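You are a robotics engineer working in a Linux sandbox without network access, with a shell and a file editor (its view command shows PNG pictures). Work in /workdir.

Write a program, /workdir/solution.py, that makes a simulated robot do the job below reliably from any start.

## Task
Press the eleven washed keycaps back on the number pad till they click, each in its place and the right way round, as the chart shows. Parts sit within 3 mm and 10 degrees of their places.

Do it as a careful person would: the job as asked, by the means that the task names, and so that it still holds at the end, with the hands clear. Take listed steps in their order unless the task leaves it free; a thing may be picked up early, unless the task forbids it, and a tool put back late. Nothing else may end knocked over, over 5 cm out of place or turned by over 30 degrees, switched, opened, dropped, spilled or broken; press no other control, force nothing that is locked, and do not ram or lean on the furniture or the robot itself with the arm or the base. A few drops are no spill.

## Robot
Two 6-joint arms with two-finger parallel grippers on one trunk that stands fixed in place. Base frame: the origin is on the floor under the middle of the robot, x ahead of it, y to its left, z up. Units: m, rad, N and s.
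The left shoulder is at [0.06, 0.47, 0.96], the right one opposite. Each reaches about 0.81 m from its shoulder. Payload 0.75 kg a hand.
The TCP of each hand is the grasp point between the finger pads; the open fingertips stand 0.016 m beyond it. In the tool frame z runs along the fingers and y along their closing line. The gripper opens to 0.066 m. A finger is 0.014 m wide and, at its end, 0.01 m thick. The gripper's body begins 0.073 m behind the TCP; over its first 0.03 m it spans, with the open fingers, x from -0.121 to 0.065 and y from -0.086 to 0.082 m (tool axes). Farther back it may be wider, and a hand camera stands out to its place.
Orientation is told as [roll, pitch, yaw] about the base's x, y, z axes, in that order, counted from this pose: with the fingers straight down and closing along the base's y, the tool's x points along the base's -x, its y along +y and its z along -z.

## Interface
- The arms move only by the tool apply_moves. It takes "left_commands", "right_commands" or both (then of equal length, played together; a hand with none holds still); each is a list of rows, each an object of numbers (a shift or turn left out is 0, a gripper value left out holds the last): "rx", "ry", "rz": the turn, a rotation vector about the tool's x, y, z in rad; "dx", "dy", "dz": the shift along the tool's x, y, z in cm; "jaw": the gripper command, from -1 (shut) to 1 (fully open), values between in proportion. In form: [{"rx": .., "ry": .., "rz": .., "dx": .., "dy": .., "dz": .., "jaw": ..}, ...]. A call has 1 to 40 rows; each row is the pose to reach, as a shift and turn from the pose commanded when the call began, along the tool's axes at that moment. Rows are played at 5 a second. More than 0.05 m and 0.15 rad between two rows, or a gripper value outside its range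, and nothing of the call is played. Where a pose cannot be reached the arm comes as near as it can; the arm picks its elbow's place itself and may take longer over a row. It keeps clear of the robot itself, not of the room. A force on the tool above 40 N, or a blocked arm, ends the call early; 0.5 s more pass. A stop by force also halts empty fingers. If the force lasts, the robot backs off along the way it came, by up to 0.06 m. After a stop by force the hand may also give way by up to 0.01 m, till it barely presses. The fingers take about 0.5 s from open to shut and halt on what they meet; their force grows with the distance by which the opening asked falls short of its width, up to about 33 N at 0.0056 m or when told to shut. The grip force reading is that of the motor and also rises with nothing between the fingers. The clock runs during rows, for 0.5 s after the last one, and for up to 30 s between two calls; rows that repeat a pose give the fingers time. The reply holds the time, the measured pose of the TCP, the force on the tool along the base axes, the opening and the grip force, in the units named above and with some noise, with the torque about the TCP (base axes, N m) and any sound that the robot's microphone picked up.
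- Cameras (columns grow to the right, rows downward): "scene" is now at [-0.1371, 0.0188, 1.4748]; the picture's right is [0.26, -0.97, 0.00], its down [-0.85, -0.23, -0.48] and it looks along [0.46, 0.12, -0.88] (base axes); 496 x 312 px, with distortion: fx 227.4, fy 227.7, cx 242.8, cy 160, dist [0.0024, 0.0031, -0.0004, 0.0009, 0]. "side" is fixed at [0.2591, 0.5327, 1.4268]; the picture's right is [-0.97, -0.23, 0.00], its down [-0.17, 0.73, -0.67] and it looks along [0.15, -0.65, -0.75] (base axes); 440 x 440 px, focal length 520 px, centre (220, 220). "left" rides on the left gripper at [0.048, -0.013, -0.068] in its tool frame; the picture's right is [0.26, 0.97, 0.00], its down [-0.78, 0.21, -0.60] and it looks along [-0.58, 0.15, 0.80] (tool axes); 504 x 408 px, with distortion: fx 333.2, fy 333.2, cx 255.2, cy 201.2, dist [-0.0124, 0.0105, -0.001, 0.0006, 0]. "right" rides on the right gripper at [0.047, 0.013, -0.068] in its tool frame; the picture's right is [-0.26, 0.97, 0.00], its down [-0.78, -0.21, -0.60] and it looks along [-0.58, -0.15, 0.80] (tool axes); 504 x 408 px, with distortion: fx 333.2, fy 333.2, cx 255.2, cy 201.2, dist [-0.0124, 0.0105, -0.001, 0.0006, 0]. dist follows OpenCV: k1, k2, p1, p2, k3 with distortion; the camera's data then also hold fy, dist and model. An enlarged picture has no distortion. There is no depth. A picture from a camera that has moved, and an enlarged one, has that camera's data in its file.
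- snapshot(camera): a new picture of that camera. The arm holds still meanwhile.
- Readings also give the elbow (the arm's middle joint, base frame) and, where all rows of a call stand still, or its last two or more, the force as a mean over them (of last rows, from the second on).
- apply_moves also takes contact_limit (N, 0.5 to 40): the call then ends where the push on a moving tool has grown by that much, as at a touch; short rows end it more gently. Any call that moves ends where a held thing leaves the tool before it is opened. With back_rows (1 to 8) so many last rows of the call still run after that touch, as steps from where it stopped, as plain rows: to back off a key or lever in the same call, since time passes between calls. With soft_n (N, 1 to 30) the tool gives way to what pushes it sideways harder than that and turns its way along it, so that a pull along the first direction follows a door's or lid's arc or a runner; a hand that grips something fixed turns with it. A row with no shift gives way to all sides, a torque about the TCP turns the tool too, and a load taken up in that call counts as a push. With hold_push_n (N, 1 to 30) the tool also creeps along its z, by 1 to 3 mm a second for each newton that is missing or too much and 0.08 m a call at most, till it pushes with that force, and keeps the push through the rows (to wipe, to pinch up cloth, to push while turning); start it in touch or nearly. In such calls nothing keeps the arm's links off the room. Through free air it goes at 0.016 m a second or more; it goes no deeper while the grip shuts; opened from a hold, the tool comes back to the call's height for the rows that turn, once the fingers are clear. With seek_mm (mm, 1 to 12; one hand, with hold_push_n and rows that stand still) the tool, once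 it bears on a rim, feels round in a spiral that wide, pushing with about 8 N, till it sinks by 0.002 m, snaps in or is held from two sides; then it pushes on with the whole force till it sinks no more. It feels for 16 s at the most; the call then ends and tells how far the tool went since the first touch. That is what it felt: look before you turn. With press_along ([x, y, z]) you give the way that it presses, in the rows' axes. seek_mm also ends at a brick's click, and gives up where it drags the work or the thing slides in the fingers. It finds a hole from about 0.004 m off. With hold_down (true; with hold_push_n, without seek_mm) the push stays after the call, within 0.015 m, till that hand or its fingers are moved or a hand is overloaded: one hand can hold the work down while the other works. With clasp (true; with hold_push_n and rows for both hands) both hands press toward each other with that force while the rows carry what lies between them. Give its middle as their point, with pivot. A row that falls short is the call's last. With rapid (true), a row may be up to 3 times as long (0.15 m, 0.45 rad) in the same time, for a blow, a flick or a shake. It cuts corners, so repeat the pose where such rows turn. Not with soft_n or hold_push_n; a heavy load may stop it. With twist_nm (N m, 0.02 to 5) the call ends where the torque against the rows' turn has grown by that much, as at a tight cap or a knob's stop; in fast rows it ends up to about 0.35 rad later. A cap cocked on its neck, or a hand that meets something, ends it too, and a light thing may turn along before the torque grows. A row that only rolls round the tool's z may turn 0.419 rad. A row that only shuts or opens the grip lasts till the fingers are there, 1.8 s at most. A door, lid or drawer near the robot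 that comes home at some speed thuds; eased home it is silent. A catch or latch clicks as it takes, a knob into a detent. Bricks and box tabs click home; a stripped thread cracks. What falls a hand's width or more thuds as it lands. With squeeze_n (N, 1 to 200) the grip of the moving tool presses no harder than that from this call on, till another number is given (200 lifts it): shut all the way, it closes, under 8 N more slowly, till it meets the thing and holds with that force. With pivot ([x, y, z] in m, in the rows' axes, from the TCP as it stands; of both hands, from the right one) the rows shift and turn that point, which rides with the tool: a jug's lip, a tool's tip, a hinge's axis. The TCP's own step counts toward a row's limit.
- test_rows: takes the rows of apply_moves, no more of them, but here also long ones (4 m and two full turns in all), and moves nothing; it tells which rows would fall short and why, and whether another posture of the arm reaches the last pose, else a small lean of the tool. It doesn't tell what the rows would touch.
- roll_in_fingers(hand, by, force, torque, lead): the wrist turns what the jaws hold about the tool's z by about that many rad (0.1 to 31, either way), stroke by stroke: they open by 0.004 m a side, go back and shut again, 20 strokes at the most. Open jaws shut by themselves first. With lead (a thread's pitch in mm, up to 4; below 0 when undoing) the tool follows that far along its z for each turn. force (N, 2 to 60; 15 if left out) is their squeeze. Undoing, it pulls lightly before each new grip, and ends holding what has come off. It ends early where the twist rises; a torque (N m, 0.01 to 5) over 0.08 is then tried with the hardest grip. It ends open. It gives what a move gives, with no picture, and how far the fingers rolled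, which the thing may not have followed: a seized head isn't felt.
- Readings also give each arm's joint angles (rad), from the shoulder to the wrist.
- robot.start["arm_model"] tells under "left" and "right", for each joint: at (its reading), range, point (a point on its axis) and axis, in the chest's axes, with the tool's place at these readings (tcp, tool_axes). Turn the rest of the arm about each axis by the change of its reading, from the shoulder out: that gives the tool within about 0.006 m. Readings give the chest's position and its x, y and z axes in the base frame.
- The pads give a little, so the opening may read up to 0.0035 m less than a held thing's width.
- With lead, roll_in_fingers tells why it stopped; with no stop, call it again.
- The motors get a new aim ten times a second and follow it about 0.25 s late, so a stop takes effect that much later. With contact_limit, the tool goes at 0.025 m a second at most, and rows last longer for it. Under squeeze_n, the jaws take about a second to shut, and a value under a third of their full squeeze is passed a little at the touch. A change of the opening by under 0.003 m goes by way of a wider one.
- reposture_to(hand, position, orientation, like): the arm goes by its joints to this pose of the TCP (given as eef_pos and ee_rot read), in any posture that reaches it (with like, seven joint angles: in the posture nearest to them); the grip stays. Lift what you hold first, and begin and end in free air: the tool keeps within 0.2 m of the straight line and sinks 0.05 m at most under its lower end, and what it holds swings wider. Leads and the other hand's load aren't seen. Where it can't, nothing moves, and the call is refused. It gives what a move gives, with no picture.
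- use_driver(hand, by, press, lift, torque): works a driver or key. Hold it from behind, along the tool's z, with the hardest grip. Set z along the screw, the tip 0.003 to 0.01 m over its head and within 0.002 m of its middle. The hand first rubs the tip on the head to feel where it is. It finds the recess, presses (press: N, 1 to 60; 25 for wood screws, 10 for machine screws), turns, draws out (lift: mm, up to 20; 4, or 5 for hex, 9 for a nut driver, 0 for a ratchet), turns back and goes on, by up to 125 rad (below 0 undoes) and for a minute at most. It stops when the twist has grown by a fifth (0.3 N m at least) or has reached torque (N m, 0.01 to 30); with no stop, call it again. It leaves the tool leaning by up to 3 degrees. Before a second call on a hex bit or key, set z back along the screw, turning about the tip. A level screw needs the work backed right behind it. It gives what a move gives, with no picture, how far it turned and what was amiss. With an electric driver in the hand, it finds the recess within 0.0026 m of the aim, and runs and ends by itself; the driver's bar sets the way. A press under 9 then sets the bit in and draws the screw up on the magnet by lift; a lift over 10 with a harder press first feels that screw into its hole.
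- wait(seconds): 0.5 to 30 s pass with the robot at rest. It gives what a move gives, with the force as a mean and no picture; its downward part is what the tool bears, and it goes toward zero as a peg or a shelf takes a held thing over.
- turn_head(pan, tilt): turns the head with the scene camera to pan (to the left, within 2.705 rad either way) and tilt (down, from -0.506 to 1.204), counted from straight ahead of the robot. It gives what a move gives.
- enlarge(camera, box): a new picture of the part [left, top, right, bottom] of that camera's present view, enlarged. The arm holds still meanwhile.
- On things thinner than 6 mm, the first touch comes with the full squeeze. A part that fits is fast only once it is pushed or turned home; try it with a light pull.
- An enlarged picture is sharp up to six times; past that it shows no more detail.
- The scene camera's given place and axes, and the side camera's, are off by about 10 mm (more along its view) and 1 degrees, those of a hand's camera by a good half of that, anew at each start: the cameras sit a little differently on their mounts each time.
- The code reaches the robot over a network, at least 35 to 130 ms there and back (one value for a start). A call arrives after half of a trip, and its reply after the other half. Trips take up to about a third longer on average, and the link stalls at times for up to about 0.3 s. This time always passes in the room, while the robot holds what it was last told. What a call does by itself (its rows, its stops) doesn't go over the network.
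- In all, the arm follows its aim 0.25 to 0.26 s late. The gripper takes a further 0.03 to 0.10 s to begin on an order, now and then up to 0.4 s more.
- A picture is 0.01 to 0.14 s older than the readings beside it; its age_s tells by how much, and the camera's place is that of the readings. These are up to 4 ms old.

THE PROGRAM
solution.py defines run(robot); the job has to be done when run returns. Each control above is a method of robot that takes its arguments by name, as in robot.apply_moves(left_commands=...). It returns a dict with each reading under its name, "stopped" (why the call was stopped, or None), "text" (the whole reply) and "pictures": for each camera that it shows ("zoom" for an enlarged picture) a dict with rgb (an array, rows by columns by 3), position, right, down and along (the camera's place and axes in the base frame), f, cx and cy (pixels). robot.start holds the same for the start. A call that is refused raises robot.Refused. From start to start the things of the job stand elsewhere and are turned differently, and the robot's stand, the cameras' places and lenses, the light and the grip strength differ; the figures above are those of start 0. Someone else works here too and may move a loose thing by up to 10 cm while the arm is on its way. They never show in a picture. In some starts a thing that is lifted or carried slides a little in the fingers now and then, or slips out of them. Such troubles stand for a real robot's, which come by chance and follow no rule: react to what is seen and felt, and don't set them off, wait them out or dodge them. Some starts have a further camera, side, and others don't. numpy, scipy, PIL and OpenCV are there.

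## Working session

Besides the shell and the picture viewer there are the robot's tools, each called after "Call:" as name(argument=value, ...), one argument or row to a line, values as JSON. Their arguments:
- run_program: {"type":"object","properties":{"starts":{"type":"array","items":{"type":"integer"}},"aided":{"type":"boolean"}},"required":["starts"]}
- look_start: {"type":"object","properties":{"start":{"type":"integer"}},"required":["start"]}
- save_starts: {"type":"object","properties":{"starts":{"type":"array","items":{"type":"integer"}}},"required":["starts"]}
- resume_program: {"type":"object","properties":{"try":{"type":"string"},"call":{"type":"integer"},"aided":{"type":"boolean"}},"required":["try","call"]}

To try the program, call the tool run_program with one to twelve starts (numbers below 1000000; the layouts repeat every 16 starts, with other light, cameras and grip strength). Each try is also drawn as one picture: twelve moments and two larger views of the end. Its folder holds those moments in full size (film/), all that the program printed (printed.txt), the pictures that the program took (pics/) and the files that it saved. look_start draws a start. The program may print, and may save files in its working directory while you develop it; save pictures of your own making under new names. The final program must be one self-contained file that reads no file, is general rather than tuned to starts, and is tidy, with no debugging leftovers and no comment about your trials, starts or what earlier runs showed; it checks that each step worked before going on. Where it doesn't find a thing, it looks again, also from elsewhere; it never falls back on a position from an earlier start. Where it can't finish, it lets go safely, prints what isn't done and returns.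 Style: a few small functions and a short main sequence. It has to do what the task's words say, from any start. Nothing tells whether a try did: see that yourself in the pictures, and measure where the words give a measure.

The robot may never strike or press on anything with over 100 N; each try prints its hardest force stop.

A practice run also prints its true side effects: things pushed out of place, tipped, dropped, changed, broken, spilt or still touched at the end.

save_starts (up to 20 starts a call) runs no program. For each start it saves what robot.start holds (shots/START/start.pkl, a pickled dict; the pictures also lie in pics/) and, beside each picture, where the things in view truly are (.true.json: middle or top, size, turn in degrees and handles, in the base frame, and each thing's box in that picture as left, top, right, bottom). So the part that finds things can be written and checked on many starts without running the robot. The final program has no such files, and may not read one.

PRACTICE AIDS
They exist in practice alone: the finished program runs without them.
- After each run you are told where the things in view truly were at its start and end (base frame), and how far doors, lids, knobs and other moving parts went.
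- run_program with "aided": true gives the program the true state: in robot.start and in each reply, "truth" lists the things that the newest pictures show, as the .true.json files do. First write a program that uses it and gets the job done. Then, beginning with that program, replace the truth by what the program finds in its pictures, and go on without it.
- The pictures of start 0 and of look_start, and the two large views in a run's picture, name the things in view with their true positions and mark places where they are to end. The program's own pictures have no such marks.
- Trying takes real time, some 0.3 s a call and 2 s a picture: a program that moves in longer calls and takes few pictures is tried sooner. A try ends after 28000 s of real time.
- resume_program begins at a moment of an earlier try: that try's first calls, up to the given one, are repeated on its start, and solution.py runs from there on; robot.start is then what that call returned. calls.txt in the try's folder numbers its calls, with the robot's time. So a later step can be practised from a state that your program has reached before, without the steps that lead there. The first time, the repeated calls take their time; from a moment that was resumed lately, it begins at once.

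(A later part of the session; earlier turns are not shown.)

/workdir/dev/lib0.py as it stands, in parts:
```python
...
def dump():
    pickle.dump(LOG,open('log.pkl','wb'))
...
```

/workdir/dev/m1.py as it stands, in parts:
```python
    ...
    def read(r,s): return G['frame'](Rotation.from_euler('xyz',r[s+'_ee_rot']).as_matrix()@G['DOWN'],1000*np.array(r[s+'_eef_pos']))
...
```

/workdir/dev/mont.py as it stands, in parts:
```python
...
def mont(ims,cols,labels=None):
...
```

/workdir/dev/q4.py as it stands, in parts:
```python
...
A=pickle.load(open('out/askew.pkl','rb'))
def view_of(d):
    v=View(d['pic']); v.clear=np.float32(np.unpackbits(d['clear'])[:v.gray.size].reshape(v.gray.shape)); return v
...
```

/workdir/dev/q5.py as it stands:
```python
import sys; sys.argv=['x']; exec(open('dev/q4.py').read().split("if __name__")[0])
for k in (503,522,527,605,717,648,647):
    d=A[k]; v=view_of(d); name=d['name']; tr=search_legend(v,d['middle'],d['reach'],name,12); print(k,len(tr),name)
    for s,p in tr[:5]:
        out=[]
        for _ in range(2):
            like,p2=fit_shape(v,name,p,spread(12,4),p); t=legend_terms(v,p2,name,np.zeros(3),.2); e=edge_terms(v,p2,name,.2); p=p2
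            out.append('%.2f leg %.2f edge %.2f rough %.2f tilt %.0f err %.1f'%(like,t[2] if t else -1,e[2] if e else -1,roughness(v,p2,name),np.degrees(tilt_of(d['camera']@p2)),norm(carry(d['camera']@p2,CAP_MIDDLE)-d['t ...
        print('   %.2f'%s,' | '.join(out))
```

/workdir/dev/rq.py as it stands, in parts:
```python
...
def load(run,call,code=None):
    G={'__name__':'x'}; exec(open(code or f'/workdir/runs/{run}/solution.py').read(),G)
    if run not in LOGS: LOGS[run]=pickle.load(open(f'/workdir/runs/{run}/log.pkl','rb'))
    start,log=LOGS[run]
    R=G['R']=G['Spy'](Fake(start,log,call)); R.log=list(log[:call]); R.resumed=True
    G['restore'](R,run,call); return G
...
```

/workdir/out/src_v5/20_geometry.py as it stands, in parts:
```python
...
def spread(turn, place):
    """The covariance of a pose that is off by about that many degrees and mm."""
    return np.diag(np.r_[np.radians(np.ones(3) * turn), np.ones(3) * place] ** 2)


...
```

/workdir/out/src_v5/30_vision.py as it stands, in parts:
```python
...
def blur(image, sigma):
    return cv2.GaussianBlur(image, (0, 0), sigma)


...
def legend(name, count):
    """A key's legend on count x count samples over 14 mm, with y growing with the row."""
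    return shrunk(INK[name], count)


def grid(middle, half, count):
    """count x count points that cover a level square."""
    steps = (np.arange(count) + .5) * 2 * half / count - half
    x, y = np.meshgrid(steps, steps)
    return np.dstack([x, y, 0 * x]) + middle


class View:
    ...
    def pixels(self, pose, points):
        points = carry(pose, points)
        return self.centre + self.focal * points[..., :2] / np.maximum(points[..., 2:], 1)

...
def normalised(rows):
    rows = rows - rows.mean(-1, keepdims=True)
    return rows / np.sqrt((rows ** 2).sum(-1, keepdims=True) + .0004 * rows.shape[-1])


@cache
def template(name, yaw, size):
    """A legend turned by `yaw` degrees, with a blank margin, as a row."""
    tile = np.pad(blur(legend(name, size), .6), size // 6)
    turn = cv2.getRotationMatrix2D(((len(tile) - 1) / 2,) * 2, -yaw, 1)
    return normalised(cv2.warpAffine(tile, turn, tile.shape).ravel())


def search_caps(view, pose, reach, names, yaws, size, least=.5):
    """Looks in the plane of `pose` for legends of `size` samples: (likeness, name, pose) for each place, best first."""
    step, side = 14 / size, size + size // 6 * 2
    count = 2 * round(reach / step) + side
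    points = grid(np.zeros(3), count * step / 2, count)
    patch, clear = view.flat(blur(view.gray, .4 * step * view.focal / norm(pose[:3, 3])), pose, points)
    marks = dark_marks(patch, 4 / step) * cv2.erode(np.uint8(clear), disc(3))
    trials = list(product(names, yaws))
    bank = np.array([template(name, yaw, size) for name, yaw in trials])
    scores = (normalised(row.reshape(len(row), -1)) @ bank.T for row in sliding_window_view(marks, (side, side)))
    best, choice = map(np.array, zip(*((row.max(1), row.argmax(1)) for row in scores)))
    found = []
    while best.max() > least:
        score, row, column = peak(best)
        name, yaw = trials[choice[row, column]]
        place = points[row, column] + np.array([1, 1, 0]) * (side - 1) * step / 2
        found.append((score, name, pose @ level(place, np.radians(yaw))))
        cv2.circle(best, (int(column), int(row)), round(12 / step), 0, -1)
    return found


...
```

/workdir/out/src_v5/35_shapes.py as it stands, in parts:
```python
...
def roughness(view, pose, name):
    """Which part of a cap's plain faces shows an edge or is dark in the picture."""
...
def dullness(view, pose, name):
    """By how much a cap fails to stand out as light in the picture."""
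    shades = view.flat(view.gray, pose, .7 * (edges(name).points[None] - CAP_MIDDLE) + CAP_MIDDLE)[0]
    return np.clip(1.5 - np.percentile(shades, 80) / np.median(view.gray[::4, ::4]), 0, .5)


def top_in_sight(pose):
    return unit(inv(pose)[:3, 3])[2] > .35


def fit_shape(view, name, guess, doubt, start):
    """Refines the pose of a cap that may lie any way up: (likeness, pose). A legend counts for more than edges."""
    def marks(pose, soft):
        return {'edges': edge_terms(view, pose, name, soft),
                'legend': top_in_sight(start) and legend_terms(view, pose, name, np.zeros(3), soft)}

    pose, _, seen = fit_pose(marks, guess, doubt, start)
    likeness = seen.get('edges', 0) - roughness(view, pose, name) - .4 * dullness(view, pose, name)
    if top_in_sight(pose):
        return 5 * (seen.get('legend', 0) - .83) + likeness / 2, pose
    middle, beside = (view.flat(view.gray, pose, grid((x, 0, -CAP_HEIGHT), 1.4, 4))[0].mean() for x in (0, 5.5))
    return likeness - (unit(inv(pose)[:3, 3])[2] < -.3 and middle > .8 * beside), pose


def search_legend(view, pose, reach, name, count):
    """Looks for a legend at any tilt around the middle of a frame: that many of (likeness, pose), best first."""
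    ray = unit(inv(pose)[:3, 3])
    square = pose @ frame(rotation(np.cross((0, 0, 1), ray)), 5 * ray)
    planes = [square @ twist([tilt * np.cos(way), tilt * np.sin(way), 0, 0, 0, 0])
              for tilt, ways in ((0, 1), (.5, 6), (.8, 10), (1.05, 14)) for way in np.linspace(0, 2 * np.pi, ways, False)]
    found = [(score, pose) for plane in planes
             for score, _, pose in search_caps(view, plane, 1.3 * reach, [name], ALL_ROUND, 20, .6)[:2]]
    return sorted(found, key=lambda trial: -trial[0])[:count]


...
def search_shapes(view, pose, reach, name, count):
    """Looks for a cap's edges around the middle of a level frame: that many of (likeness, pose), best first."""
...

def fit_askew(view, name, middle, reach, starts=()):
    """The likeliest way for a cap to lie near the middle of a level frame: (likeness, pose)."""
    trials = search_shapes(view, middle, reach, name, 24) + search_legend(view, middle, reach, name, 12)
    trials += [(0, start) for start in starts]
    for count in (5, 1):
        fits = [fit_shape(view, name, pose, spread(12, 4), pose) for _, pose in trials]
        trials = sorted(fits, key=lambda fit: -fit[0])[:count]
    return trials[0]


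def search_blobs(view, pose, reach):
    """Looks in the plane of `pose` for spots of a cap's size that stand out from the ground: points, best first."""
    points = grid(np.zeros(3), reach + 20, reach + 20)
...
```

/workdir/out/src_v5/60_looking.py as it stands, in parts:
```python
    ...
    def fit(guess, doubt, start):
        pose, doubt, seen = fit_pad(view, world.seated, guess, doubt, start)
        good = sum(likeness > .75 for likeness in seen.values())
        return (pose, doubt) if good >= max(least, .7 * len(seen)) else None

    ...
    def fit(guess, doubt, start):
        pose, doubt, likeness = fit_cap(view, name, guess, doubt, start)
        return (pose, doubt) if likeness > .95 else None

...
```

Call:
run_program(
  starts=[101,102,103,104],
)

```text
start 101: the program ran to its end; ended at 780 s after 480 calls; force stops 0; side effects: none; picture: runs/024_start101/film.png
truly, at the start (base frame, m): number pad middle [0.446, -0.036, 0.754], turned -66.0 degrees; nine keycap middle [0.473, 0.076, 0.746], turned 170.0 degrees; eight keycap middle [0.467, 0.195, 0.746], turned -163.0 degrees; seven keycap middle [0.502, -0.179, 0.746], turned 74.0 degrees; six keycap middle [0.399, -0.129, 0.746], turned 4.0 degrees; five keycap middle [0.365, 0.092, 0.746], turned -168.0 degrees; four keycap middle [0.412, -0.19, 0.746], turned -174.0 degrees; three keycap middle [0.357, 0.174, 0.746], turned 22.0 degrees; two keycap middle [0.368, -0.196, 0.746], turned 118.0 degrees; one keycap middle [0.489, 0.134, 0.746], turned 51.0 degrees; point keycap middle [0.531, 0.167, 0.746], turned 128.0 degrees; zero keycap middle [0.545, -0.15, 0.746], turned 91.0 degrees; new memory stick middle [0.38, 0.33, 0.763], turned -90.0 degrees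; small gold heatsink middle [0.518, 0.24, 0.747], turned -82.0 degrees; new memory stick middle [0.42, 0.33, 0.763], turned -90.0 degrees; new clock cell middle [0.483, 0.314, 0.758], turned -90.0 degrees
truly, at the end (base frame, m): number pad middle [0.446, -0.036, 0.754], turned -66.0 degrees; nine keycap middle [0.463, -0.039, 0.763], turned -67.0 degrees; eight keycap middle [0.456, -0.021, 0.763], turned -66.0 degrees; seven keycap middle [0.448, -0.004, 0.763], turned -65.0 degrees; six keycap middle [0.446, -0.047, 0.763], turned -65.0 degrees; five keycap middle [0.438, -0.029, 0.763], turned -67.0 degrees; four keycap middle [0.43, -0.012, 0.763], turned -66.0 degrees; three keycap middle [0.429, -0.054, 0.763], turned -72.0 degrees; two keycap middle [0.421, -0.037, 0.763], turned -68.0 degrees; one keycap middle [0.413, -0.02, 0.763], turned -66.0 degrees; point keycap middle [0.411, -0.062, 0.763], turned -66.0 degrees; zero keycap middle [0.399, -0.036, 0.763], turned -66.0 degrees; new memory stick middle [0.38, 0.33, 0.763], turned -90.0 degrees; new memory stick middle [0.42, 0.33, 0.763], turned -90.0 degrees; red graphics card middle [0.54, 0.373, 0.786], turned -90.0 degrees; new clock cell middle [0.483, 0.314, 0.758], turned -90.0 degrees
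advance('2',): stopped in row 4 (right hand): the held thing left the tool; the commanded pose is now the measured one
Not pressed on: none

start 102: the program ran to its end; ended at 1052 s after 614 calls; force stops 0; side effects: none; picture: runs/024_start102/film.png
truly, at the start (base frame, m): number pad middle [0.479, 0.083, 0.754], turned -94.0 degrees; nine keycap middle [0.463, 0.194, 0.746], turned 138.0 degrees; eight keycap middle [0.47, 0.285, 0.746], turned -85.0 degrees; seven keycap middle [0.427, 0.0, 0.746], turned -96.0 degrees; six keycap middle [0.36, -0.051, 0.746], turned -90.0 degrees; five keycap middle [0.416, 0.215, 0.746], turned -177.0 degrees; four keycap middle [0.385, 0.122, 0.746], turned -10.0 degrees; three keycap middle [0.466, 0.358, 0.746], turned -100.0 degrees; two keycap middle [0.405, -0.111, 0.746], turned 120.0 degrees; one keycap middle [0.517, 0.207, 0.746], turned -90.0 degrees; point keycap middle [0.428, 0.288, 0.746], turned -83.0 degrees; zero keycap middle [0.55, -0.017, 0.746], turned 90.0 degrees; new memory stick middle [0.42, 0.43, 0.763], turned -90.0 degrees; new memory stick middle [0.38, 0.43, 0.763], turned -90.0 degrees; new clock cell middle [0.483, 0.414, 0.758], turned -90.0 degrees; red graphics card middle [0.54, 0.473, 0.786], turned -90.0 degrees
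truly, at the end (base frame, m): number pad middle [0.476, 0.087, 0.754], turned -93.0 degrees; nine keycap middle [0.491, 0.076, 0.763], turned -93.0 degrees; eight keycap middle [0.492, 0.096, 0.763], turned -93.0 degrees; seven keycap middle [0.493, 0.115, 0.763], turned -93.0 degrees; six keycap middle [0.472, 0.078, 0.763], turned -93.0 degrees; five keycap middle [0.473, 0.097, 0.763], turned -94.0 degrees; four keycap middle [0.474, 0.116, 0.763], turned -94.0 degrees; three keycap middle [0.452, 0.079, 0.763], turned -87.0 degrees; two keycap middle [0.454, 0.098, 0.763], turned -87.0 degrees; one keycap middle [0.455, 0.117, 0.763], turned -92.0 degrees; point keycap middle [0.433, 0.08, 0.763], turned -94.0 degrees; zero keycap middle [0.435, 0.108, 0.763], turned -87.0 degrees; new memory stick middle [0.38, 0.43, 0.763], turned -90.0 degrees; new memory stick middle [0.42, 0.43, 0.763], turned -90.0 degrees; new clock cell middle [0.483, 0.414, 0.758], turned -90.0 degrees; red graphics card middle [0.54, 0.473, 0.786], turned -90.0 degrees
advance('0',): it is not where it was
advance('.',): it is not where it was
advance('5',): stopped in row 12 (left hand): the held thing left the tool; the commanded pose is now the measured one
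advance('8',): stopped in row 9 (left hand): the held thing left the tool; the commanded pose is now the measured one
advance('2',): stopped in row 10 (right hand): the held thing left the tool; the commanded pose is now the measured one
advance('3',): stopped in row 13 (left hand): the held thing left the tool; the commanded pose is now the measured one
advance('3',): stopped in row 4 (left hand): the held thing left the tool; the commanded pose is now the measured one
Not pressed on: none

start 103: the program ran to its end; ended at 711 s after 433 calls; force stops 0; side effects: none; picture: runs/024_start103/film.png
truly, at the start (base frame, m): number pad middle [0.374, -0.084, 0.754], turned -94.0 degrees; nine keycap middle [0.4, 0.077, 0.746], turned -97.0 degrees; eight keycap middle [0.325, 0.068, 0.746], turned -68.0 degrees; seven keycap middle [0.481, -0.091, 0.746], turned -126.0 degrees; six keycap middle [0.315, -0.248, 0.746], turned 119.0 degrees; five keycap middle [0.259, -0.013, 0.746], turned -2.0 degrees; four keycap middle [0.261, -0.062, 0.746], turned -121.0 degrees; three keycap middle [0.301, 0.158, 0.746], turned 177.0 degrees; two keycap middle [0.26, -0.17, 0.746], turned -74.0 degrees; one keycap middle [0.468, -0.02, 0.746], turned -58.0 degrees; point keycap middle [0.45, 0.088, 0.746], turned 165.0 degrees; zero keycap middle [0.47, -0.162, 0.746], turned -106.0 degrees; new memory stick middle [0.28, 0.28, 0.763], turned -90.0 degrees; new memory stick middle [0.32, 0.28, 0.763], turned -90.0 degrees; small gold heatsink middle [0.418, 0.19, 0.747], turned -82.0 degrees; new clock cell middle [0.383, 0.264, 0.758], turned -90.0 degrees
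truly, at the end (base frame, m): number pad middle [0.374, -0.087, 0.754], turned -93.0 degrees; nine keycap middle [0.388, -0.098, 0.763], turned -93.0 degrees; eight keycap middle [0.389, -0.079, 0.763], turned -99.0 degrees; seven keycap middle [0.39, -0.059, 0.763], turned -93.0 degrees; six keycap middle [0.369, -0.097, 0.763], turned -88.0 degrees; five keycap middle [0.37, -0.077, 0.763], turned -95.0 degrees; four keycap middle [0.371, -0.058, 0.763], turned -93.0 degrees; three keycap middle [0.35, -0.095, 0.763], turned -92.0 degrees; two keycap middle [0.351, -0.076, 0.763], turned -94.0 degrees; one keycap middle [0.352, -0.057, 0.763], turned -93.0 degrees; point keycap middle [0.331, -0.094, 0.763], turned -92.0 degrees; zero keycap middle [0.333, -0.066, 0.763], turned -93.0 degrees; new memory stick middle [0.28, 0.28, 0.763], turned -90.0 degrees; new memory stick middle [0.32, 0.28, 0.763], turned -90.0 degrees; red graphics card middle [0.44, 0.323, 0.786], turned -90.0 degrees; new clock cell middle [0.383, 0.264, 0.758], turned -90.0 degrees
advance('.',): it is not where it was
Not pressed on: none

start 104: the program ran to its end; ended at 787 s after 480 calls; force stops 0; side effects: none; picture: runs/024_start104/film.png
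truly, at the start (base frame, m): number pad middle [0.348, -0.07, 0.754], turned -94.0 degrees; nine keycap middle [0.494, -0.005, 0.746], turned 107.0 degrees; eight keycap middle [0.371, 0.203, 0.746], turned 24.0 degrees; seven keycap middle [0.371, -0.168, 0.746], turned -100.0 degrees; six keycap middle [0.275, -0.194, 0.746], turned -54.0 degrees; five keycap middle [0.452, -0.005, 0.746], turned 82.0 degrees; four keycap middle [0.323, -0.177, 0.746], turned -55.0 degrees; three keycap middle [0.294, 0.157, 0.746], turned 131.0 degrees; two keycap middle [0.283, -0.256, 0.746], turned -14.0 degrees; one keycap middle [0.383, 0.065, 0.746], turned 147.0 degrees; point keycap middle [0.426, 0.114, 0.746], turned -109.0 degrees; zero keycap middle [0.496, -0.113, 0.746], turned 124.0 degrees; small gold heatsink middle [0.418, 0.19, 0.747], turned -82.0 degrees; new clock cell middle [0.383, 0.264, 0.758], turned -90.0 degrees; new memory stick middle [0.32, 0.28, 0.763], turned -90.0 degrees; blue network card middle [0.471, 0.256, 0.786], turned -90.0 degrees
truly, at the end (base frame, m): number pad middle [0.348, -0.07, 0.754], turned -94.0 degrees; nine keycap middle [0.362, -0.081, 0.763], turned -94.0 degrees; eight keycap middle [0.363, -0.062, 0.763], turned -95.0 degrees; seven keycap middle [0.365, -0.043, 0.763], turned -94.0 degrees; six keycap middle [0.343, -0.079, 0.763], turned -94.0 degrees; five keycap middle [0.344, -0.06, 0.763], turned -94.0 degrees; four keycap middle [0.346, -0.041, 0.763], turned -94.0 degrees; three keycap middle [0.324, -0.078, 0.763], turned -98.0 degrees; two keycap middle [0.325, -0.059, 0.763], turned -94.0 degrees; one keycap middle [0.327, -0.04, 0.763], turned -94.0 degrees; point keycap middle [0.305, -0.077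, 0.763], turned -95.0 degrees; zero keycap middle [0.307, -0.048, 0.763], turned -94.0 degrees; new memory stick middle [0.28, 0.28, 0.763], turned -90.0 degrees; new memory stick middle [0.32, 0.28, 0.763], turned -90.0 degrees; red graphics card middle [0.44, 0.323, 0.786], turned -90.0 degrees; new clock cell middle [0.383, 0.264, 0.758], turned -90.0 degrees
advance('0',): it is not where it was
advance('6',): it is not where it was
advance('3',): the cap does not click
Not pressed on: none
```

View /workdir/runs/024_start102/film.png

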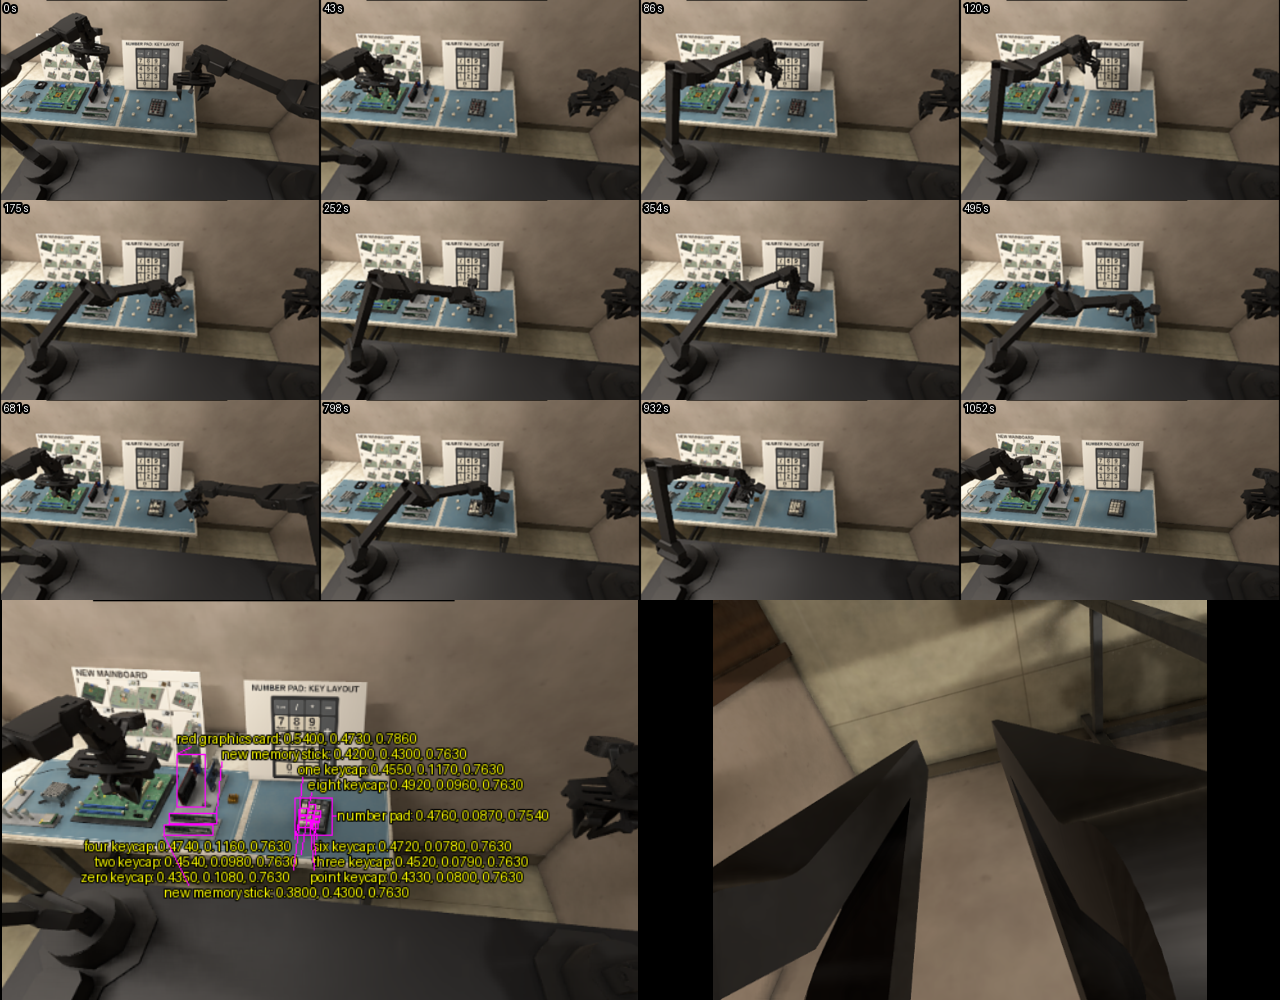

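```bash
cd /workdir && cp solution.py out/final_v1.py && ls runs/024_start102 && python3 dev/q5.py
```

```text
calls.txt
film
film.png
pics
printed.txt
solution.py
503 12 6
   0.72 0.37 leg 0.87 edge 0.77 rough 0.35 tilt 1 err 18.5 | 0.49 leg 0.88 edge 0.82 rough 0.31 tilt 2 err 18.9
   0.69 -0.52 leg 0.74 edge 0.59 rough 0.74 tilt 27 err 4.0 | -0.46 leg 0.75 edge 0.60 rough 0.72 tilt 25 err 3.6
   0.68 -1.27 leg 0.60 edge 0.45 rough 0.59 tilt 33 err 20.4 | -1.27 leg 0.60 edge 0.45 rough 0.59 tilt 33 err 20.4
   0.68 0.19 leg 0.92 edge 0.54 rough 0.59 tilt 60 err 12.5 | 0.74 leg 0.99 edge 0.66 rough 0.71 tilt 47 err 8.7
   0.66 -0.41 leg 0.71 edge 0.74 rough 0.38 tilt 66 err 5.2 | -0.68 leg 0.65 edge 0.76 rough 0.37 tilt 62 err 5.8
522 12 6
   0.71 0.32 leg 0.92 edge 0.57 rough 0.53 tilt 63 err 5.0 | 0.64 leg 0.98 edge 0.57 rough 0.62 tilt 50 err 6.4
   0.71 -0.60 leg 0.71 edge 0.73 rough 0.72 tilt 20 err 3.3 | -0.46 leg 0.73 edge 0.75 rough 0.63 tilt 19 err 8.7
   0.71 -0.44 leg 0.74 edge 0.51 rough 0.53 tilt 90 err 8.8 | -0.41 leg 0.75 edge 0.53 rough 0.52 tilt 89 err 8.6
   0.70 -0.51 leg 0.74 edge 0.52 rough 0.55 tilt 75 err 7.1 | -0.43 leg 0.75 edge 0.56 rough 0.59 tilt 75 err 7.4
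   0.70 0.17 leg 0.85 edge 0.72 rough 0.63 tilt 72 err 21.0 | 0.27 leg 0.87 edge 0.75 rough 0.64 tilt 69 err 21.4
527 7 6
   0.68 -0.59 leg 0.73 edge 0.57 rough 0.65 tilt 28 err 2.9 | -0.48 leg 0.75 edge 0.59 rough 0.69 tilt 24 err 2.6
   0.65 -1.15 leg 0.62 edge 0.46 rough 0.63 tilt 89 err 8.1 | -1.15 leg 0.62 edge 0.46 rough 0.63 tilt 89 err 8.1
   0.64 -1.53 leg 0.55 edge 0.40 rough 0.67 tilt 34 err 2.4 | -1.53 leg 0.55 edge 0.40 rough 0.67 tilt 34 err 2.4
   0.63 0.32 leg 0.92 edge 0.60 rough 0.60 tilt 64 err 5.4 | 0.70 leg 0.99 edge 0.70 rough 0.66 tilt 47 err 7.5
   0.63 0.48 leg 0.95 edge 0.59 rough 0.68 tilt 18 err 2.8 | 0.78 leg 0.99 edge 0.79 rough 0.71 tilt 38 err 3.0
605 11 6
   0.70 0.41 leg 0.86 edge 0.82 rough 0.37 tilt 2 err 21.0 | 0.38 leg 0.86 edge 0.84 rough 0.38 tilt 2 err 20.8
   0.67 -1.25 leg 0.60 edge 0.46 rough 0.57 tilt 31 err 17.7 | -1.25 leg 0.60 edge 0.46 rough 0.57 tilt 31 err 17.7
   0.66 0.40 leg 0.93 edge 0.52 rough 0.56 tilt 59 err 9.1 | 0.78 leg 0.99 edge 0.72 rough 0.68 tilt 47 err 7.2
   0.64 -0.51 leg 0.75 edge 0.50 rough 0.71 tilt 28 err 6.8 | -0.48 leg 0.75 edge 0.53 rough 0.74 tilt 27 err 5.5
   0.64 -1.17 leg 0.62 edge 0.45 rough 0.65 tilt 72 err 11.5 | -1.17 leg 0.62 edge 0.45 rough 0.65 tilt 72 err 11.5
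717 1 6
   0.61 -0.83 leg 0.64 edge 0.83 rough 0.73 tilt 46 err 2.6 | -1.03 leg 0.59 edge 0.87 rough 0.74 tilt 45 err 2.3
648 10 6
   0.72 0.45 leg 0.87 edge 0.81 rough 0.33 tilt 2 err 21.7 | 0.37 leg 0.85 edge 0.85 rough 0.37 tilt 2 err 22.5
   0.66 0.54 leg 0.96 edge 0.67 rough 0.68 tilt 49 err 10.5 | 0.78 leg 0.98 edge 0.77 rough 0.68 tilt 44 err 9.8
   0.65 0.34 leg 0.92 edge 0.58 rough 0.49 tilt 59 err 11.1 | 0.65 leg 0.96 edge 0.61 rough 0.59 tilt 45 err 14.7
   0.64 0.03 leg 0.85 edge 0.53 rough 0.56 tilt 14 err 20.3 | 0.49 leg 0.88 edge 0.81 rough 0.32 tilt 2 err 20.5
   0.63 -0.55 leg 0.74 edge 0.57 rough 0.65 tilt 29 err 6.1 | -0.55 leg 0.74 edge 0.56 rough 0.65 tilt 28 err 5.4
647 11 6
   0.70 0.02 leg 0.83 edge 0.49 rough 0.43 tilt 8 err 26.4 | 0.43 leg 0.87 edge 0.81 rough 0.35 tilt 2 err 22.0
   0.68 -0.51 leg 0.75 edge 0.52 rough 0.66 tilt 30 err 3.6 | -0.46 leg 0.75 edge 0.52 rough 0.64 tilt 28 err 3.8
   0.65 0.32 leg 0.93 edge 0.65 rough 0.72 tilt 53 err 7.5 | 0.76 leg 0.98 edge 0.75 rough 0.66 tilt 46 err 9.0
   0.64 0.29 leg 0.91 edge 0.57 rough 0.50 tilt 61 err 10.0 | 0.62 leg 0.97 edge 0.70 rough 0.61 tilt 45 err 12.7
   0.64 -1.25 leg 0.58 edge 0.44 rough 0.56 tilt 90 err 9.8 | -1.25 leg 0.58 edge 0.44 rough 0.56 tilt 90 err 9.8
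```

```bash
cd /workdir && cat > dev/q6.py <<'E'
import sys; exec(open('dev/q4.py').read().split("if __name__")[0])
K=[int(a) for a in sys.argv[1:]]
ims=[]
for k in K:
    d=A[k]; im=d['pic']['rgb'][...,::-1].copy(); v=view_of(d)
    im[v.clear<.5]//=2
    p=v.pixels(inv(d['camera']),d['true'][None])[0]; cv2.circle(im,(int(p[0]),int(p[1])),4,(0,255,0),-1)
    p=v.pixels(d['middle'],np.zeros((1,3)))[0]; cv2.circle(im,(int(p[0]),int(p[1])),4,(255,0,0),-1)
    ims.append(im); print(k,d['run'],d['name'],d['truth']['tilt'],d['reach'],d['pic']['f'],norm(d['middle'][:3,3]))
cv2.imwrite('out/m.png',mont(ims,3,[str(k) for k in K]))
E
python3 dev/q6.py 717 503 527 21 136 661
```

```text
717 023_start28 6 0 8 779.4 138.33641387741932
503 023_start28 6 41 16 872.8 189.18851705749205
527 023_start28 6 41 16 898.5 183.40363669471242
21 023_start21 0 180 8 455.6 105.004908251169
136 023_start21 8 180 16 1156.4 254.70667983207562
661 023_start28 8 0 16 1200.1 268.5434861717913
```

View /workdir/out/m.png

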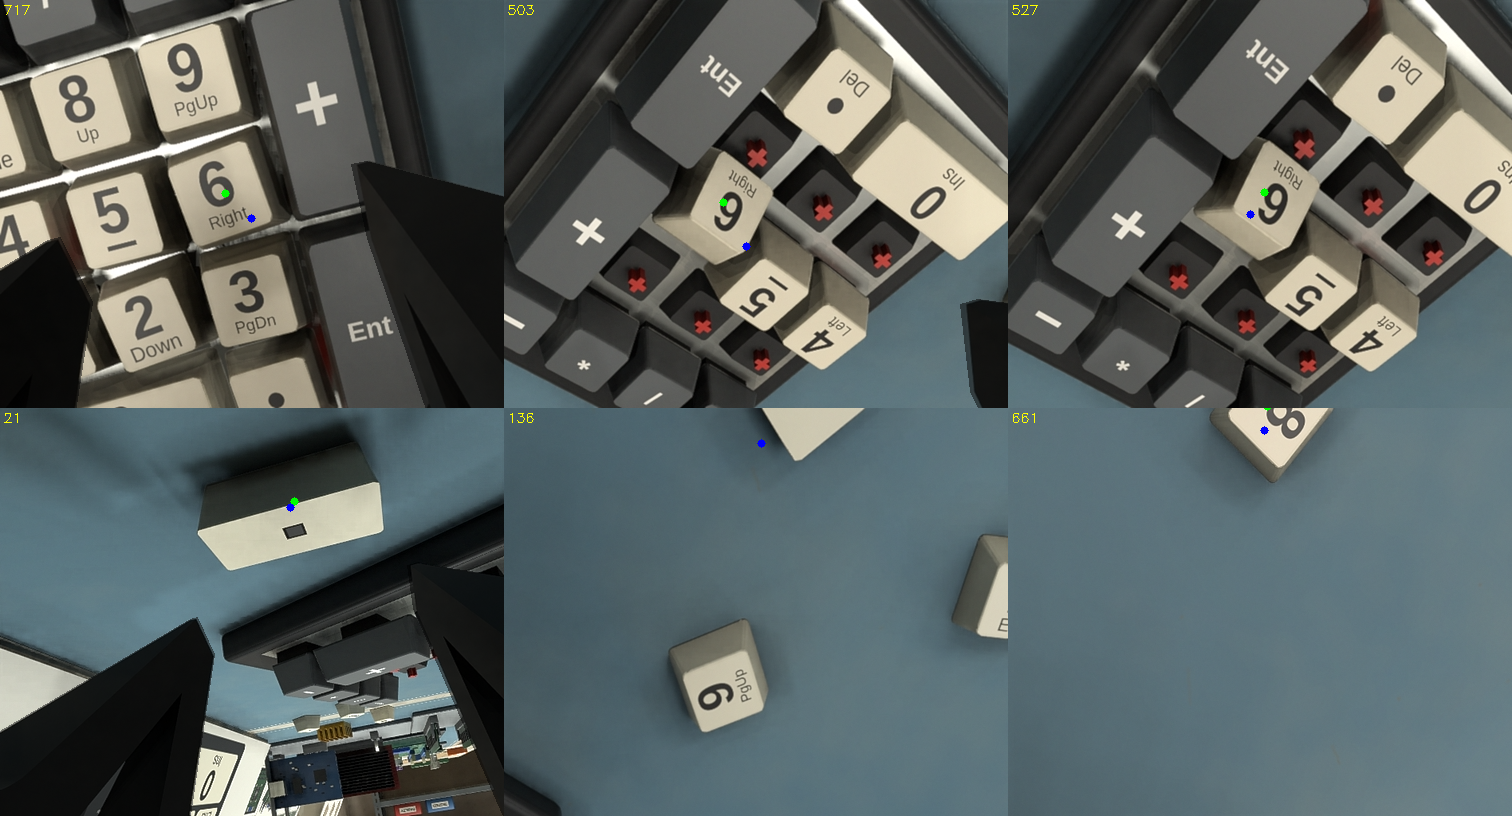

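```bash
cd /workdir && cat dev/q2.py && python3 - <<'E'
import pickle
A=pickle.load(open('out/askew.pkl','rb')); print({k:(v if k not in('pic','clear') else '..') for k,v in A[503].items()})
E
```

```text
"""full replay of a run: loud print, snapshots, and the data of every see_askew"""
import sys,os; sys.path.insert(0,'/workdir/dev'); from rq import *
run=sys.argv[1]; G={'__name__':'x'}; exec(open(f'/workdir/runs/{run}/solution.py').read(),G)
start,log=pickle.load(open(f'/workdir/runs/{run}/log.pkl','rb')); os.chdir(f'/workdir/runs/{run}')
R=G['Spy'](Fake(start,log,0)); G['LOUD'][0]=True; D=[]
f=G['fit_askew']
def g(view,name,middle,reach,starts=()):
    r=f(view,name,middle,reach,starts); W=G['W']; arm=next(a for a in W.arms if a.side==R.log[-1][1]['camera'])
    D.append(dict(i=len(R.log)-1,name=name,middle=middle,reach=reach,starts=starts,result=r,clear=np.packbits(view.clear>0),camera=arm.camera,pad=W.pose('pad'),truepad=R.true('pad'),seated=set(W.seated),blocks=W.blocks(),bench=W.bench,truth=R.truth[G['NAMES'][name]]))
    return r
G['fit_askew']=g
try: G['main'](R)
except End: pass
pickle.dump(D,open('askew.pkl','wb'))
{'i': 494, 'name': '6', 'middle': array([[-5.24332620e-01,  8.48006883e-01,  7.71986342e-02,
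         5.98222147e+00],
       [ 5.36686557e-01,  2.58725747e-01,  8.03136680e-01,
        -5.81779468e+01],
       [ 6.61092159e-01,  4.62542229e-01, -5.90772244e-01,
         1.79921746e+02],
       [ 0.00000000e+00,  0.00000000e+00,  0.00000000e+00,
         1.00000000e+00]]), 'reach': 16, 'starts': [], 'result': (np.float64(0.5578343612074211), array([[ 7.97032497e-01, -5.06923307e-01,  3.28280306e-01,
         5.13371201e+00],
       [ 6.03530977e-01,  6.88466620e-01, -4.02199047e-01,
        -6.47853760e+01],
       [-2.21259615e-02,  5.18693044e-01,  8.54674188e-01,
         1.77808381e+02],
       [ 0.00000000e+00,  0.00000000e+00,  0.00000000e+00,
         1.00000000e+00]])), 'clear': '..', 'camera': array([[-5.24332620e-01,  5.36686557e-01,  6.61092159e-01,
         4.03618119e+02],
       [ 8.48006883e-01,  2.58725747e-01,  4.62542229e-01,
        -8.02007921e+01],
       [ 7.71986342e-02,  8.03136680e-01, -5.90772244e-01,
         9.18048330e+02],
       [ 0.00000000e+00,  0.00000000e+00,  0.00000000e+00,
         1.00000000e+00]]), 'pad': array([[-1.71973117e-01,  9.85101643e-01,  0.00000000e+00,
         4.94634322e+02],
       [-9.85101643e-01, -1.71973117e-01, -0.00000000e+00,
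         1.22840748e+00],
       [-0.00000000e+00,  0.00000000e+00,  1.00000000e+00,
         7.69492533e+02],
       [ 0.00000000e+00,  0.00000000e+00,  0.00000000e+00,
         1.00000000e+00]]), 'truepad': array([[-1.73648178e-01,  9.84807753e-01,  0.00000000e+00,
         4.99695234e+02],
       [-9.84807753e-01, -1.73648178e-01,  0.00000000e+00,
        -2.12338181e+00],
       [ 0.00000000e+00,  0.00000000e+00,  1.00000000e+00,
         7.69000000e+02],
       [ 0.00000000e+00,  0.00000000e+00,  0.00000000e+00,
         1.00000000e+00]]), 'seated': {'0', '.', '4', '5'}, 'blocks': {'2': (array([[ 5.53711907e-01, -8.32708307e-01,  0.00000000e+00,
         5.02092240e+02],
       [ 8.32708307e-01,  5.53711907e-01,  0.00000000e+00,
        -1.79397494e+02],
       [ 0.00000000e+00,  0.00000000e+00,  1.00000000e+00,
         7.51992533e+02],
       [ 0.00000000e+00,  0.00000000e+00,  0.00000000e+00,
         1.00000000e+00]]), array([11.5, 11.5])), '3': (array([[ 2.06926666e-01,  9.78356456e-01,  0.00000000e+00,
         4.22434152e+02],
       [-9.78356456e-01,  2.06926666e-01,  0.00000000e+00,
         2.10585679e+02],
       [ 0.00000000e+00,  0.00000000e+00,  1.00000000e+00,
         7.51992533e+02],
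       [ 0.00000000e+00,  0.00000000e+00,  0.00000000e+00,
         1.00000000e+00]]), array([11.5, 11.5])), '1': (array([[-9.05718912e-01,  4.23878818e-01,  0.00000000e+00,
         4.79957360e+02],
       [-4.23878818e-01, -9.05718912e-01, -0.00000000e+00,
         8.12428665e+01],
       [-0.00000000e+00,  0.00000000e+00,  1.00000000e+00,
         7.51992533e+02],
       [ 0.00000000e+00,  0.00000000e+00,  0.00000000e+00,
         1.00000000e+00]]), array([11.5, 11.5])), '7': (array([[-1.89690904e-01, -9.81843858e-01,  0.00000000e+00,
         4.01896934e+02],
       [ 9.81843858e-01, -1.89690904e-01,  0.00000000e+00,
        -7.38036324e+01],
       [ 0.00000000e+00,  0.00000000e+00,  1.00000000e+00,
         7.51992533e+02],
       [ 0.00000000e+00,  0.00000000e+00,  0.00000000e+00,
         1.00000000e+00]]), array([11.5, 11.5])), 'pad': (array([[-1.71973117e-01,  9.85101643e-01,  0.00000000e+00,
         4.95955882e+02],
       [-9.85101643e-01, -1.71973117e-01,  0.00000000e+00,
        -8.64597748e+00],
       [ 0.00000000e+00,  0.00000000e+00,  1.00000000e+00,
         7.62992533e+02],
       [ 0.00000000e+00,  0.00000000e+00,  0.00000000e+00,
         1.00000000e+00]]), array([48.5, 62.5])), '9': (array([[ 9.97784097e-01,  6.65349252e-02,  0.00000000e+00,
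         5.90915335e+02],
       [-6.65349252e-02,  9.97784097e-01,  0.00000000e+00,
         1.29496267e+02],
       [ 0.00000000e+00,  0.00000000e+00,  1.00000000e+00,
         7.51992533e+02],
       [ 0.00000000e+00,  0.00000000e+00,  0.00000000e+00,
         1.00000000e+00]]), array([11.5, 11.5])), '8': (array([[ 4.45508553e-01, -8.95277683e-01,  0.00000000e+00,
         5.09965927e+02],
       [ 8.95277683e-01,  4.45508553e-01,  0.00000000e+00,
         1.50490074e+02],
       [ 0.00000000e+00,  0.00000000e+00,  1.00000000e+00,
         7.51992533e+02],
       [ 0.00000000e+00,  0.00000000e+00,  0.00000000e+00,
         1.00000000e+00]]), array([11.5, 11.5])), 'Num': (array([[-1.71973117e-01,  9.85101643e-01,  0.00000000e+00,
         5.35442783e+02],
       [-9.85101643e-01, -1.71973117e-01,  0.00000000e+00,
         1.34424180e+01],
       [ 0.00000000e+00,  0.00000000e+00,  1.00000000e+00,
         7.69492533e+02],
       [ 0.00000000e+00,  0.00000000e+00,  0.00000000e+00,
         1.00000000e+00]]), array([8.5, 8.5])), '/': (array([[-1.71973117e-01,  9.85101643e-01,  0.00000000e+00,
         5.32166695e+02],
       [-9.85101643e-01, -1.71973117e-01,  0.00000000e+00,
        -5.32376828e+00],
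       [ 0.00000000e+00,  0.00000000e+00,  1.00000000e+00,
         7.69492533e+02],
       [ 0.00000000e+00,  0.00000000e+00,  0.00000000e+00,
         1.00000000e+00]]), array([8.5, 8.5])), '*': (array([[-1.71973117e-01,  9.85101643e-01,  0.00000000e+00,
         5.28890607e+02],
       [-9.85101643e-01, -1.71973117e-01,  0.00000000e+00,
        -2.40899546e+01],
       [ 0.00000000e+00,  0.00000000e+00,  1.00000000e+00,
         7.69492533e+02],
       [ 0.00000000e+00,  0.00000000e+00,  0.00000000e+00,
         1.00000000e+00]]), array([8.5, 8.5])), '-': (array([[-1.71973117e-01,  9.85101643e-01,  0.00000000e+00,
         5.25614519e+02],
       [-9.85101643e-01, -1.71973117e-01,  0.00000000e+00,
        -4.28561409e+01],
       [ 0.00000000e+00,  0.00000000e+00,  1.00000000e+00,
         7.69492533e+02],
       [ 0.00000000e+00,  0.00000000e+00,  0.00000000e+00,
         1.00000000e+00]]), array([8.5, 8.5])), '+': (array([[-1.71973117e-01,  9.85101643e-01,  0.00000000e+00,
         4.97465240e+02],
       [-9.85101643e-01, -1.71973117e-01,  0.00000000e+00,
        -3.79420091e+01],
       [ 0.00000000e+00,  0.00000000e+00,  1.00000000e+00,
         7.69492533e+02],
       [ 0.00000000e+00,  0.00000000e+00,  0.00000000e+00,
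         1.00000000e+00]]), array([ 8.5  , 18.025])), 'Ent': (array([[-1.71973117e-01,  9.85101643e-01,  0.00000000e+00,
         4.59932867e+02],
       [-9.85101643e-01, -1.71973117e-01,  0.00000000e+00,
        -3.13898333e+01],
       [ 0.00000000e+00,  0.00000000e+00,  1.00000000e+00,
         7.69492533e+02],
       [ 0.00000000e+00,  0.00000000e+00,  0.00000000e+00,
         1.00000000e+00]]), array([ 8.5  , 18.025])), '.': (array([[-1.71973117e-01,  9.85101643e-01,  0.00000000e+00,
         4.53825862e+02],
       [-9.85101643e-01, -1.71973117e-01,  0.00000000e+00,
        -1.09856031e+01],
       [ 0.00000000e+00,  0.00000000e+00,  1.00000000e+00,
         7.69492533e+02],
       [ 0.00000000e+00,  0.00000000e+00,  0.00000000e+00,
         1.00000000e+00]]), array([8.5, 8.5])), '4': (array([[-1.71973117e-01,  9.85101643e-01,  0.00000000e+00,
         4.97910410e+02],
       [-9.85101643e-01, -1.71973117e-01,  0.00000000e+00,
         1.99945938e+01],
       [ 0.00000000e+00,  0.00000000e+00,  1.00000000e+00,
         7.69492533e+02],
       [ 0.00000000e+00,  0.00000000e+00,  0.00000000e+00,
         1.00000000e+00]]), array([8.5, 8.5])), '5': (array([[-1.71973117e-01,  9.85101643e-01,  0.00000000e+00,
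         4.94634322e+02],
       [-9.85101643e-01, -1.71973117e-01,  0.00000000e+00,
         1.22840748e+00],
       [ 0.00000000e+00,  0.00000000e+00,  1.00000000e+00,
         7.69492533e+02],
       [ 0.00000000e+00,  0.00000000e+00,  0.00000000e+00,
         1.00000000e+00]]), array([8.5, 8.5])), '0': (array([[-1.71973117e-01,  9.85101643e-01,  0.00000000e+00,
         4.58739994e+02],
       [-9.85101643e-01, -1.71973117e-01,  0.00000000e+00,
         1.71636764e+01],
       [ 0.00000000e+00,  0.00000000e+00,  1.00000000e+00,
         7.69492533e+02],
       [ 0.00000000e+00,  0.00000000e+00,  0.00000000e+00,
         1.00000000e+00]]), array([18.025,  8.5  ]))}, 'bench': np.float64(740.4925332485711), 'truth': {'name': 'six keycap', 'centre': [0.488, -0.019, 0.763], 'size': [0.018, 0.018, 0.012], 'yaw': -100.0, 'tilt': 41, 'foot_top_z': [0.753, 0.773]}, 'pic': '..', 'run': '023_start28', 'true': array([482.96780582, -15.66807575, 763.49253325])}
```

```bash
cd /workdir && python3 - <<'E'
import re
p='src/30_vision.py'; s=open(p).read()
s=s.replace('''def template(name, yaw, size):
    """A legend turned by `yaw` degrees, with a blank margin, as a row."""
    tile = np.pad(blur(legend(name, size), .6), size // 6)
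    turn = cv2.getRotationMatrix2D(((len(tile) - 1) / 2,) * 2, -yaw, 1)
    return normalised(cv2.warpAffine(tile, turn, tile.shape).ravel())
''','''def template(name, yaw, size, margin):
    """A legend turned by `yaw` degrees, with a blank margin."""
    tile = np.pad(blur(legend(name, size), .6), margin)
    turn = cv2.getRotationMatrix2D(((len(tile) - 1) / 2,) * 2, -yaw, 1)
    return cv2.warpAffine(tile, turn, tile.shape)
''')
s=s.replace('''def search_caps(view, pose, reach, names, yaws, size, least=.5):
    """Looks in the plane of `pose` for legends of `size` samples: (likeness, name, pose) for each place, best first."""
    step, side = 14 / size, size + size // 6 * 2
''','''def search_caps(view, pose, reach, names, yaws, size, least=.5, crowded=False):
    """Looks in the plane of `pose` for legends of `size` samples: (likeness, name, pose) for each, best first."""
    step, margin = 14 / size, 0 if crowded else size // 6
    side = size + 2 * margin
    inside = norm(grid(np.zeros(3), 7, side), axis=2) < (6.8 if crowded else 10)
''')
s=s.replace('''    bank = np.array([template(name, yaw, size) for name, yaw in trials])
    scores = (normalised(row.reshape(len(row), -1)) @ bank.T for row in sliding_window_view(marks, (side, side)))
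''','''    bank = normalised(np.array([template(name, yaw, size, margin)[inside] for name, yaw in trials]))
    scores = (normalised(row[:, inside]) @ bank.T for row in sliding_window_view(marks, (side, side)))
''')
open(p,'w').write(s)
p='src/35_shapes.py'; s=open(p).read()
s=s.replace('''    likeness = seen.get('edges', 0) - roughness(view, pose, name) - .4 * dullness(view, pose, name)
    if top_in_sight(pose):
        return 5 * (seen.get('legend', 0) - .83) + likeness / 2, pose
''','''    if top_in_sight(pose):
        return 6 * (seen.get('legend', 0) - .87) + seen.get('edges', 0) / 2, pose
    likeness = seen.get('edges', 0) - roughness(view, pose, name) - .4 * dullness(view, pose, name)
''')
s=s.replace("ALL_ROUND, 20, .6)[:2]]","ALL_ROUND, 20, .6, True)[:2]]")
s=s.replace('''


def fit_askew(view, name, middle, reach, starts=()):
    """The likeliest way for a cap to lie near the middle of a level frame: (likeness, pose)."""
    trials = search_shapes(view, middle, reach, name, 24) + search_legend(view, middle, reach, name, 12)
    trials += [(0, start) for start in starts]
    for count in (5, 1):
        fits = [fit_shape(view, name, pose, spread(12, 4), pose) for _, pose in trials]
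        trials = sorted(fits, key=lambda fit: -fit[0])[:count]
    return trials[0]
''','''

def fit_askew(view, name, middle, reach):
    """The likeliest ways for a cap to lie near the middle of a level frame: (likeness, pose), best first."""
    trials = search_shapes(view, middle, reach, name, 24) + search_legend(view, middle, reach, name, 12)
    for count in (12, 6, 6):
        fits = [fit_shape(view, name, pose, spread(12, 4), pose) for _, pose in trials]
        trials = sorted(fits, key=lambda fit: -fit[0])[:count]
    return trials
''')
open(p,'w').write(s)
E
cat > dev/q7.py <<'E'
import sys,time; exec(open('dev/q4.py').read().split("if __name__")[0])
from multiprocessing import Pool
cv2.setNumThreads(1)
def there(d): return norm(((d['camera']@d['middle'])[:3,3]-d['true'])[:2])<d['reach']
K=[k for k,d in enumerate(A) if there(d) or d['result'][0]>.6]
def f(k):
    d=A[k]; return k,fit_askew(view_of(d),d['name'],d['middle'],d['reach'])
t=time.time()
with Pool(2) as p: out=dict(p.map(f,K,4))
pickle.dump(out,open('out/askew_new.pkl','wb')); print(len(K),time.time()-t)
E
OMP_NUM_THREADS=1 OPENBLAS_NUM_THREADS=1 python3 dev/q7.py
```

```text
433 299.86396741867065
```

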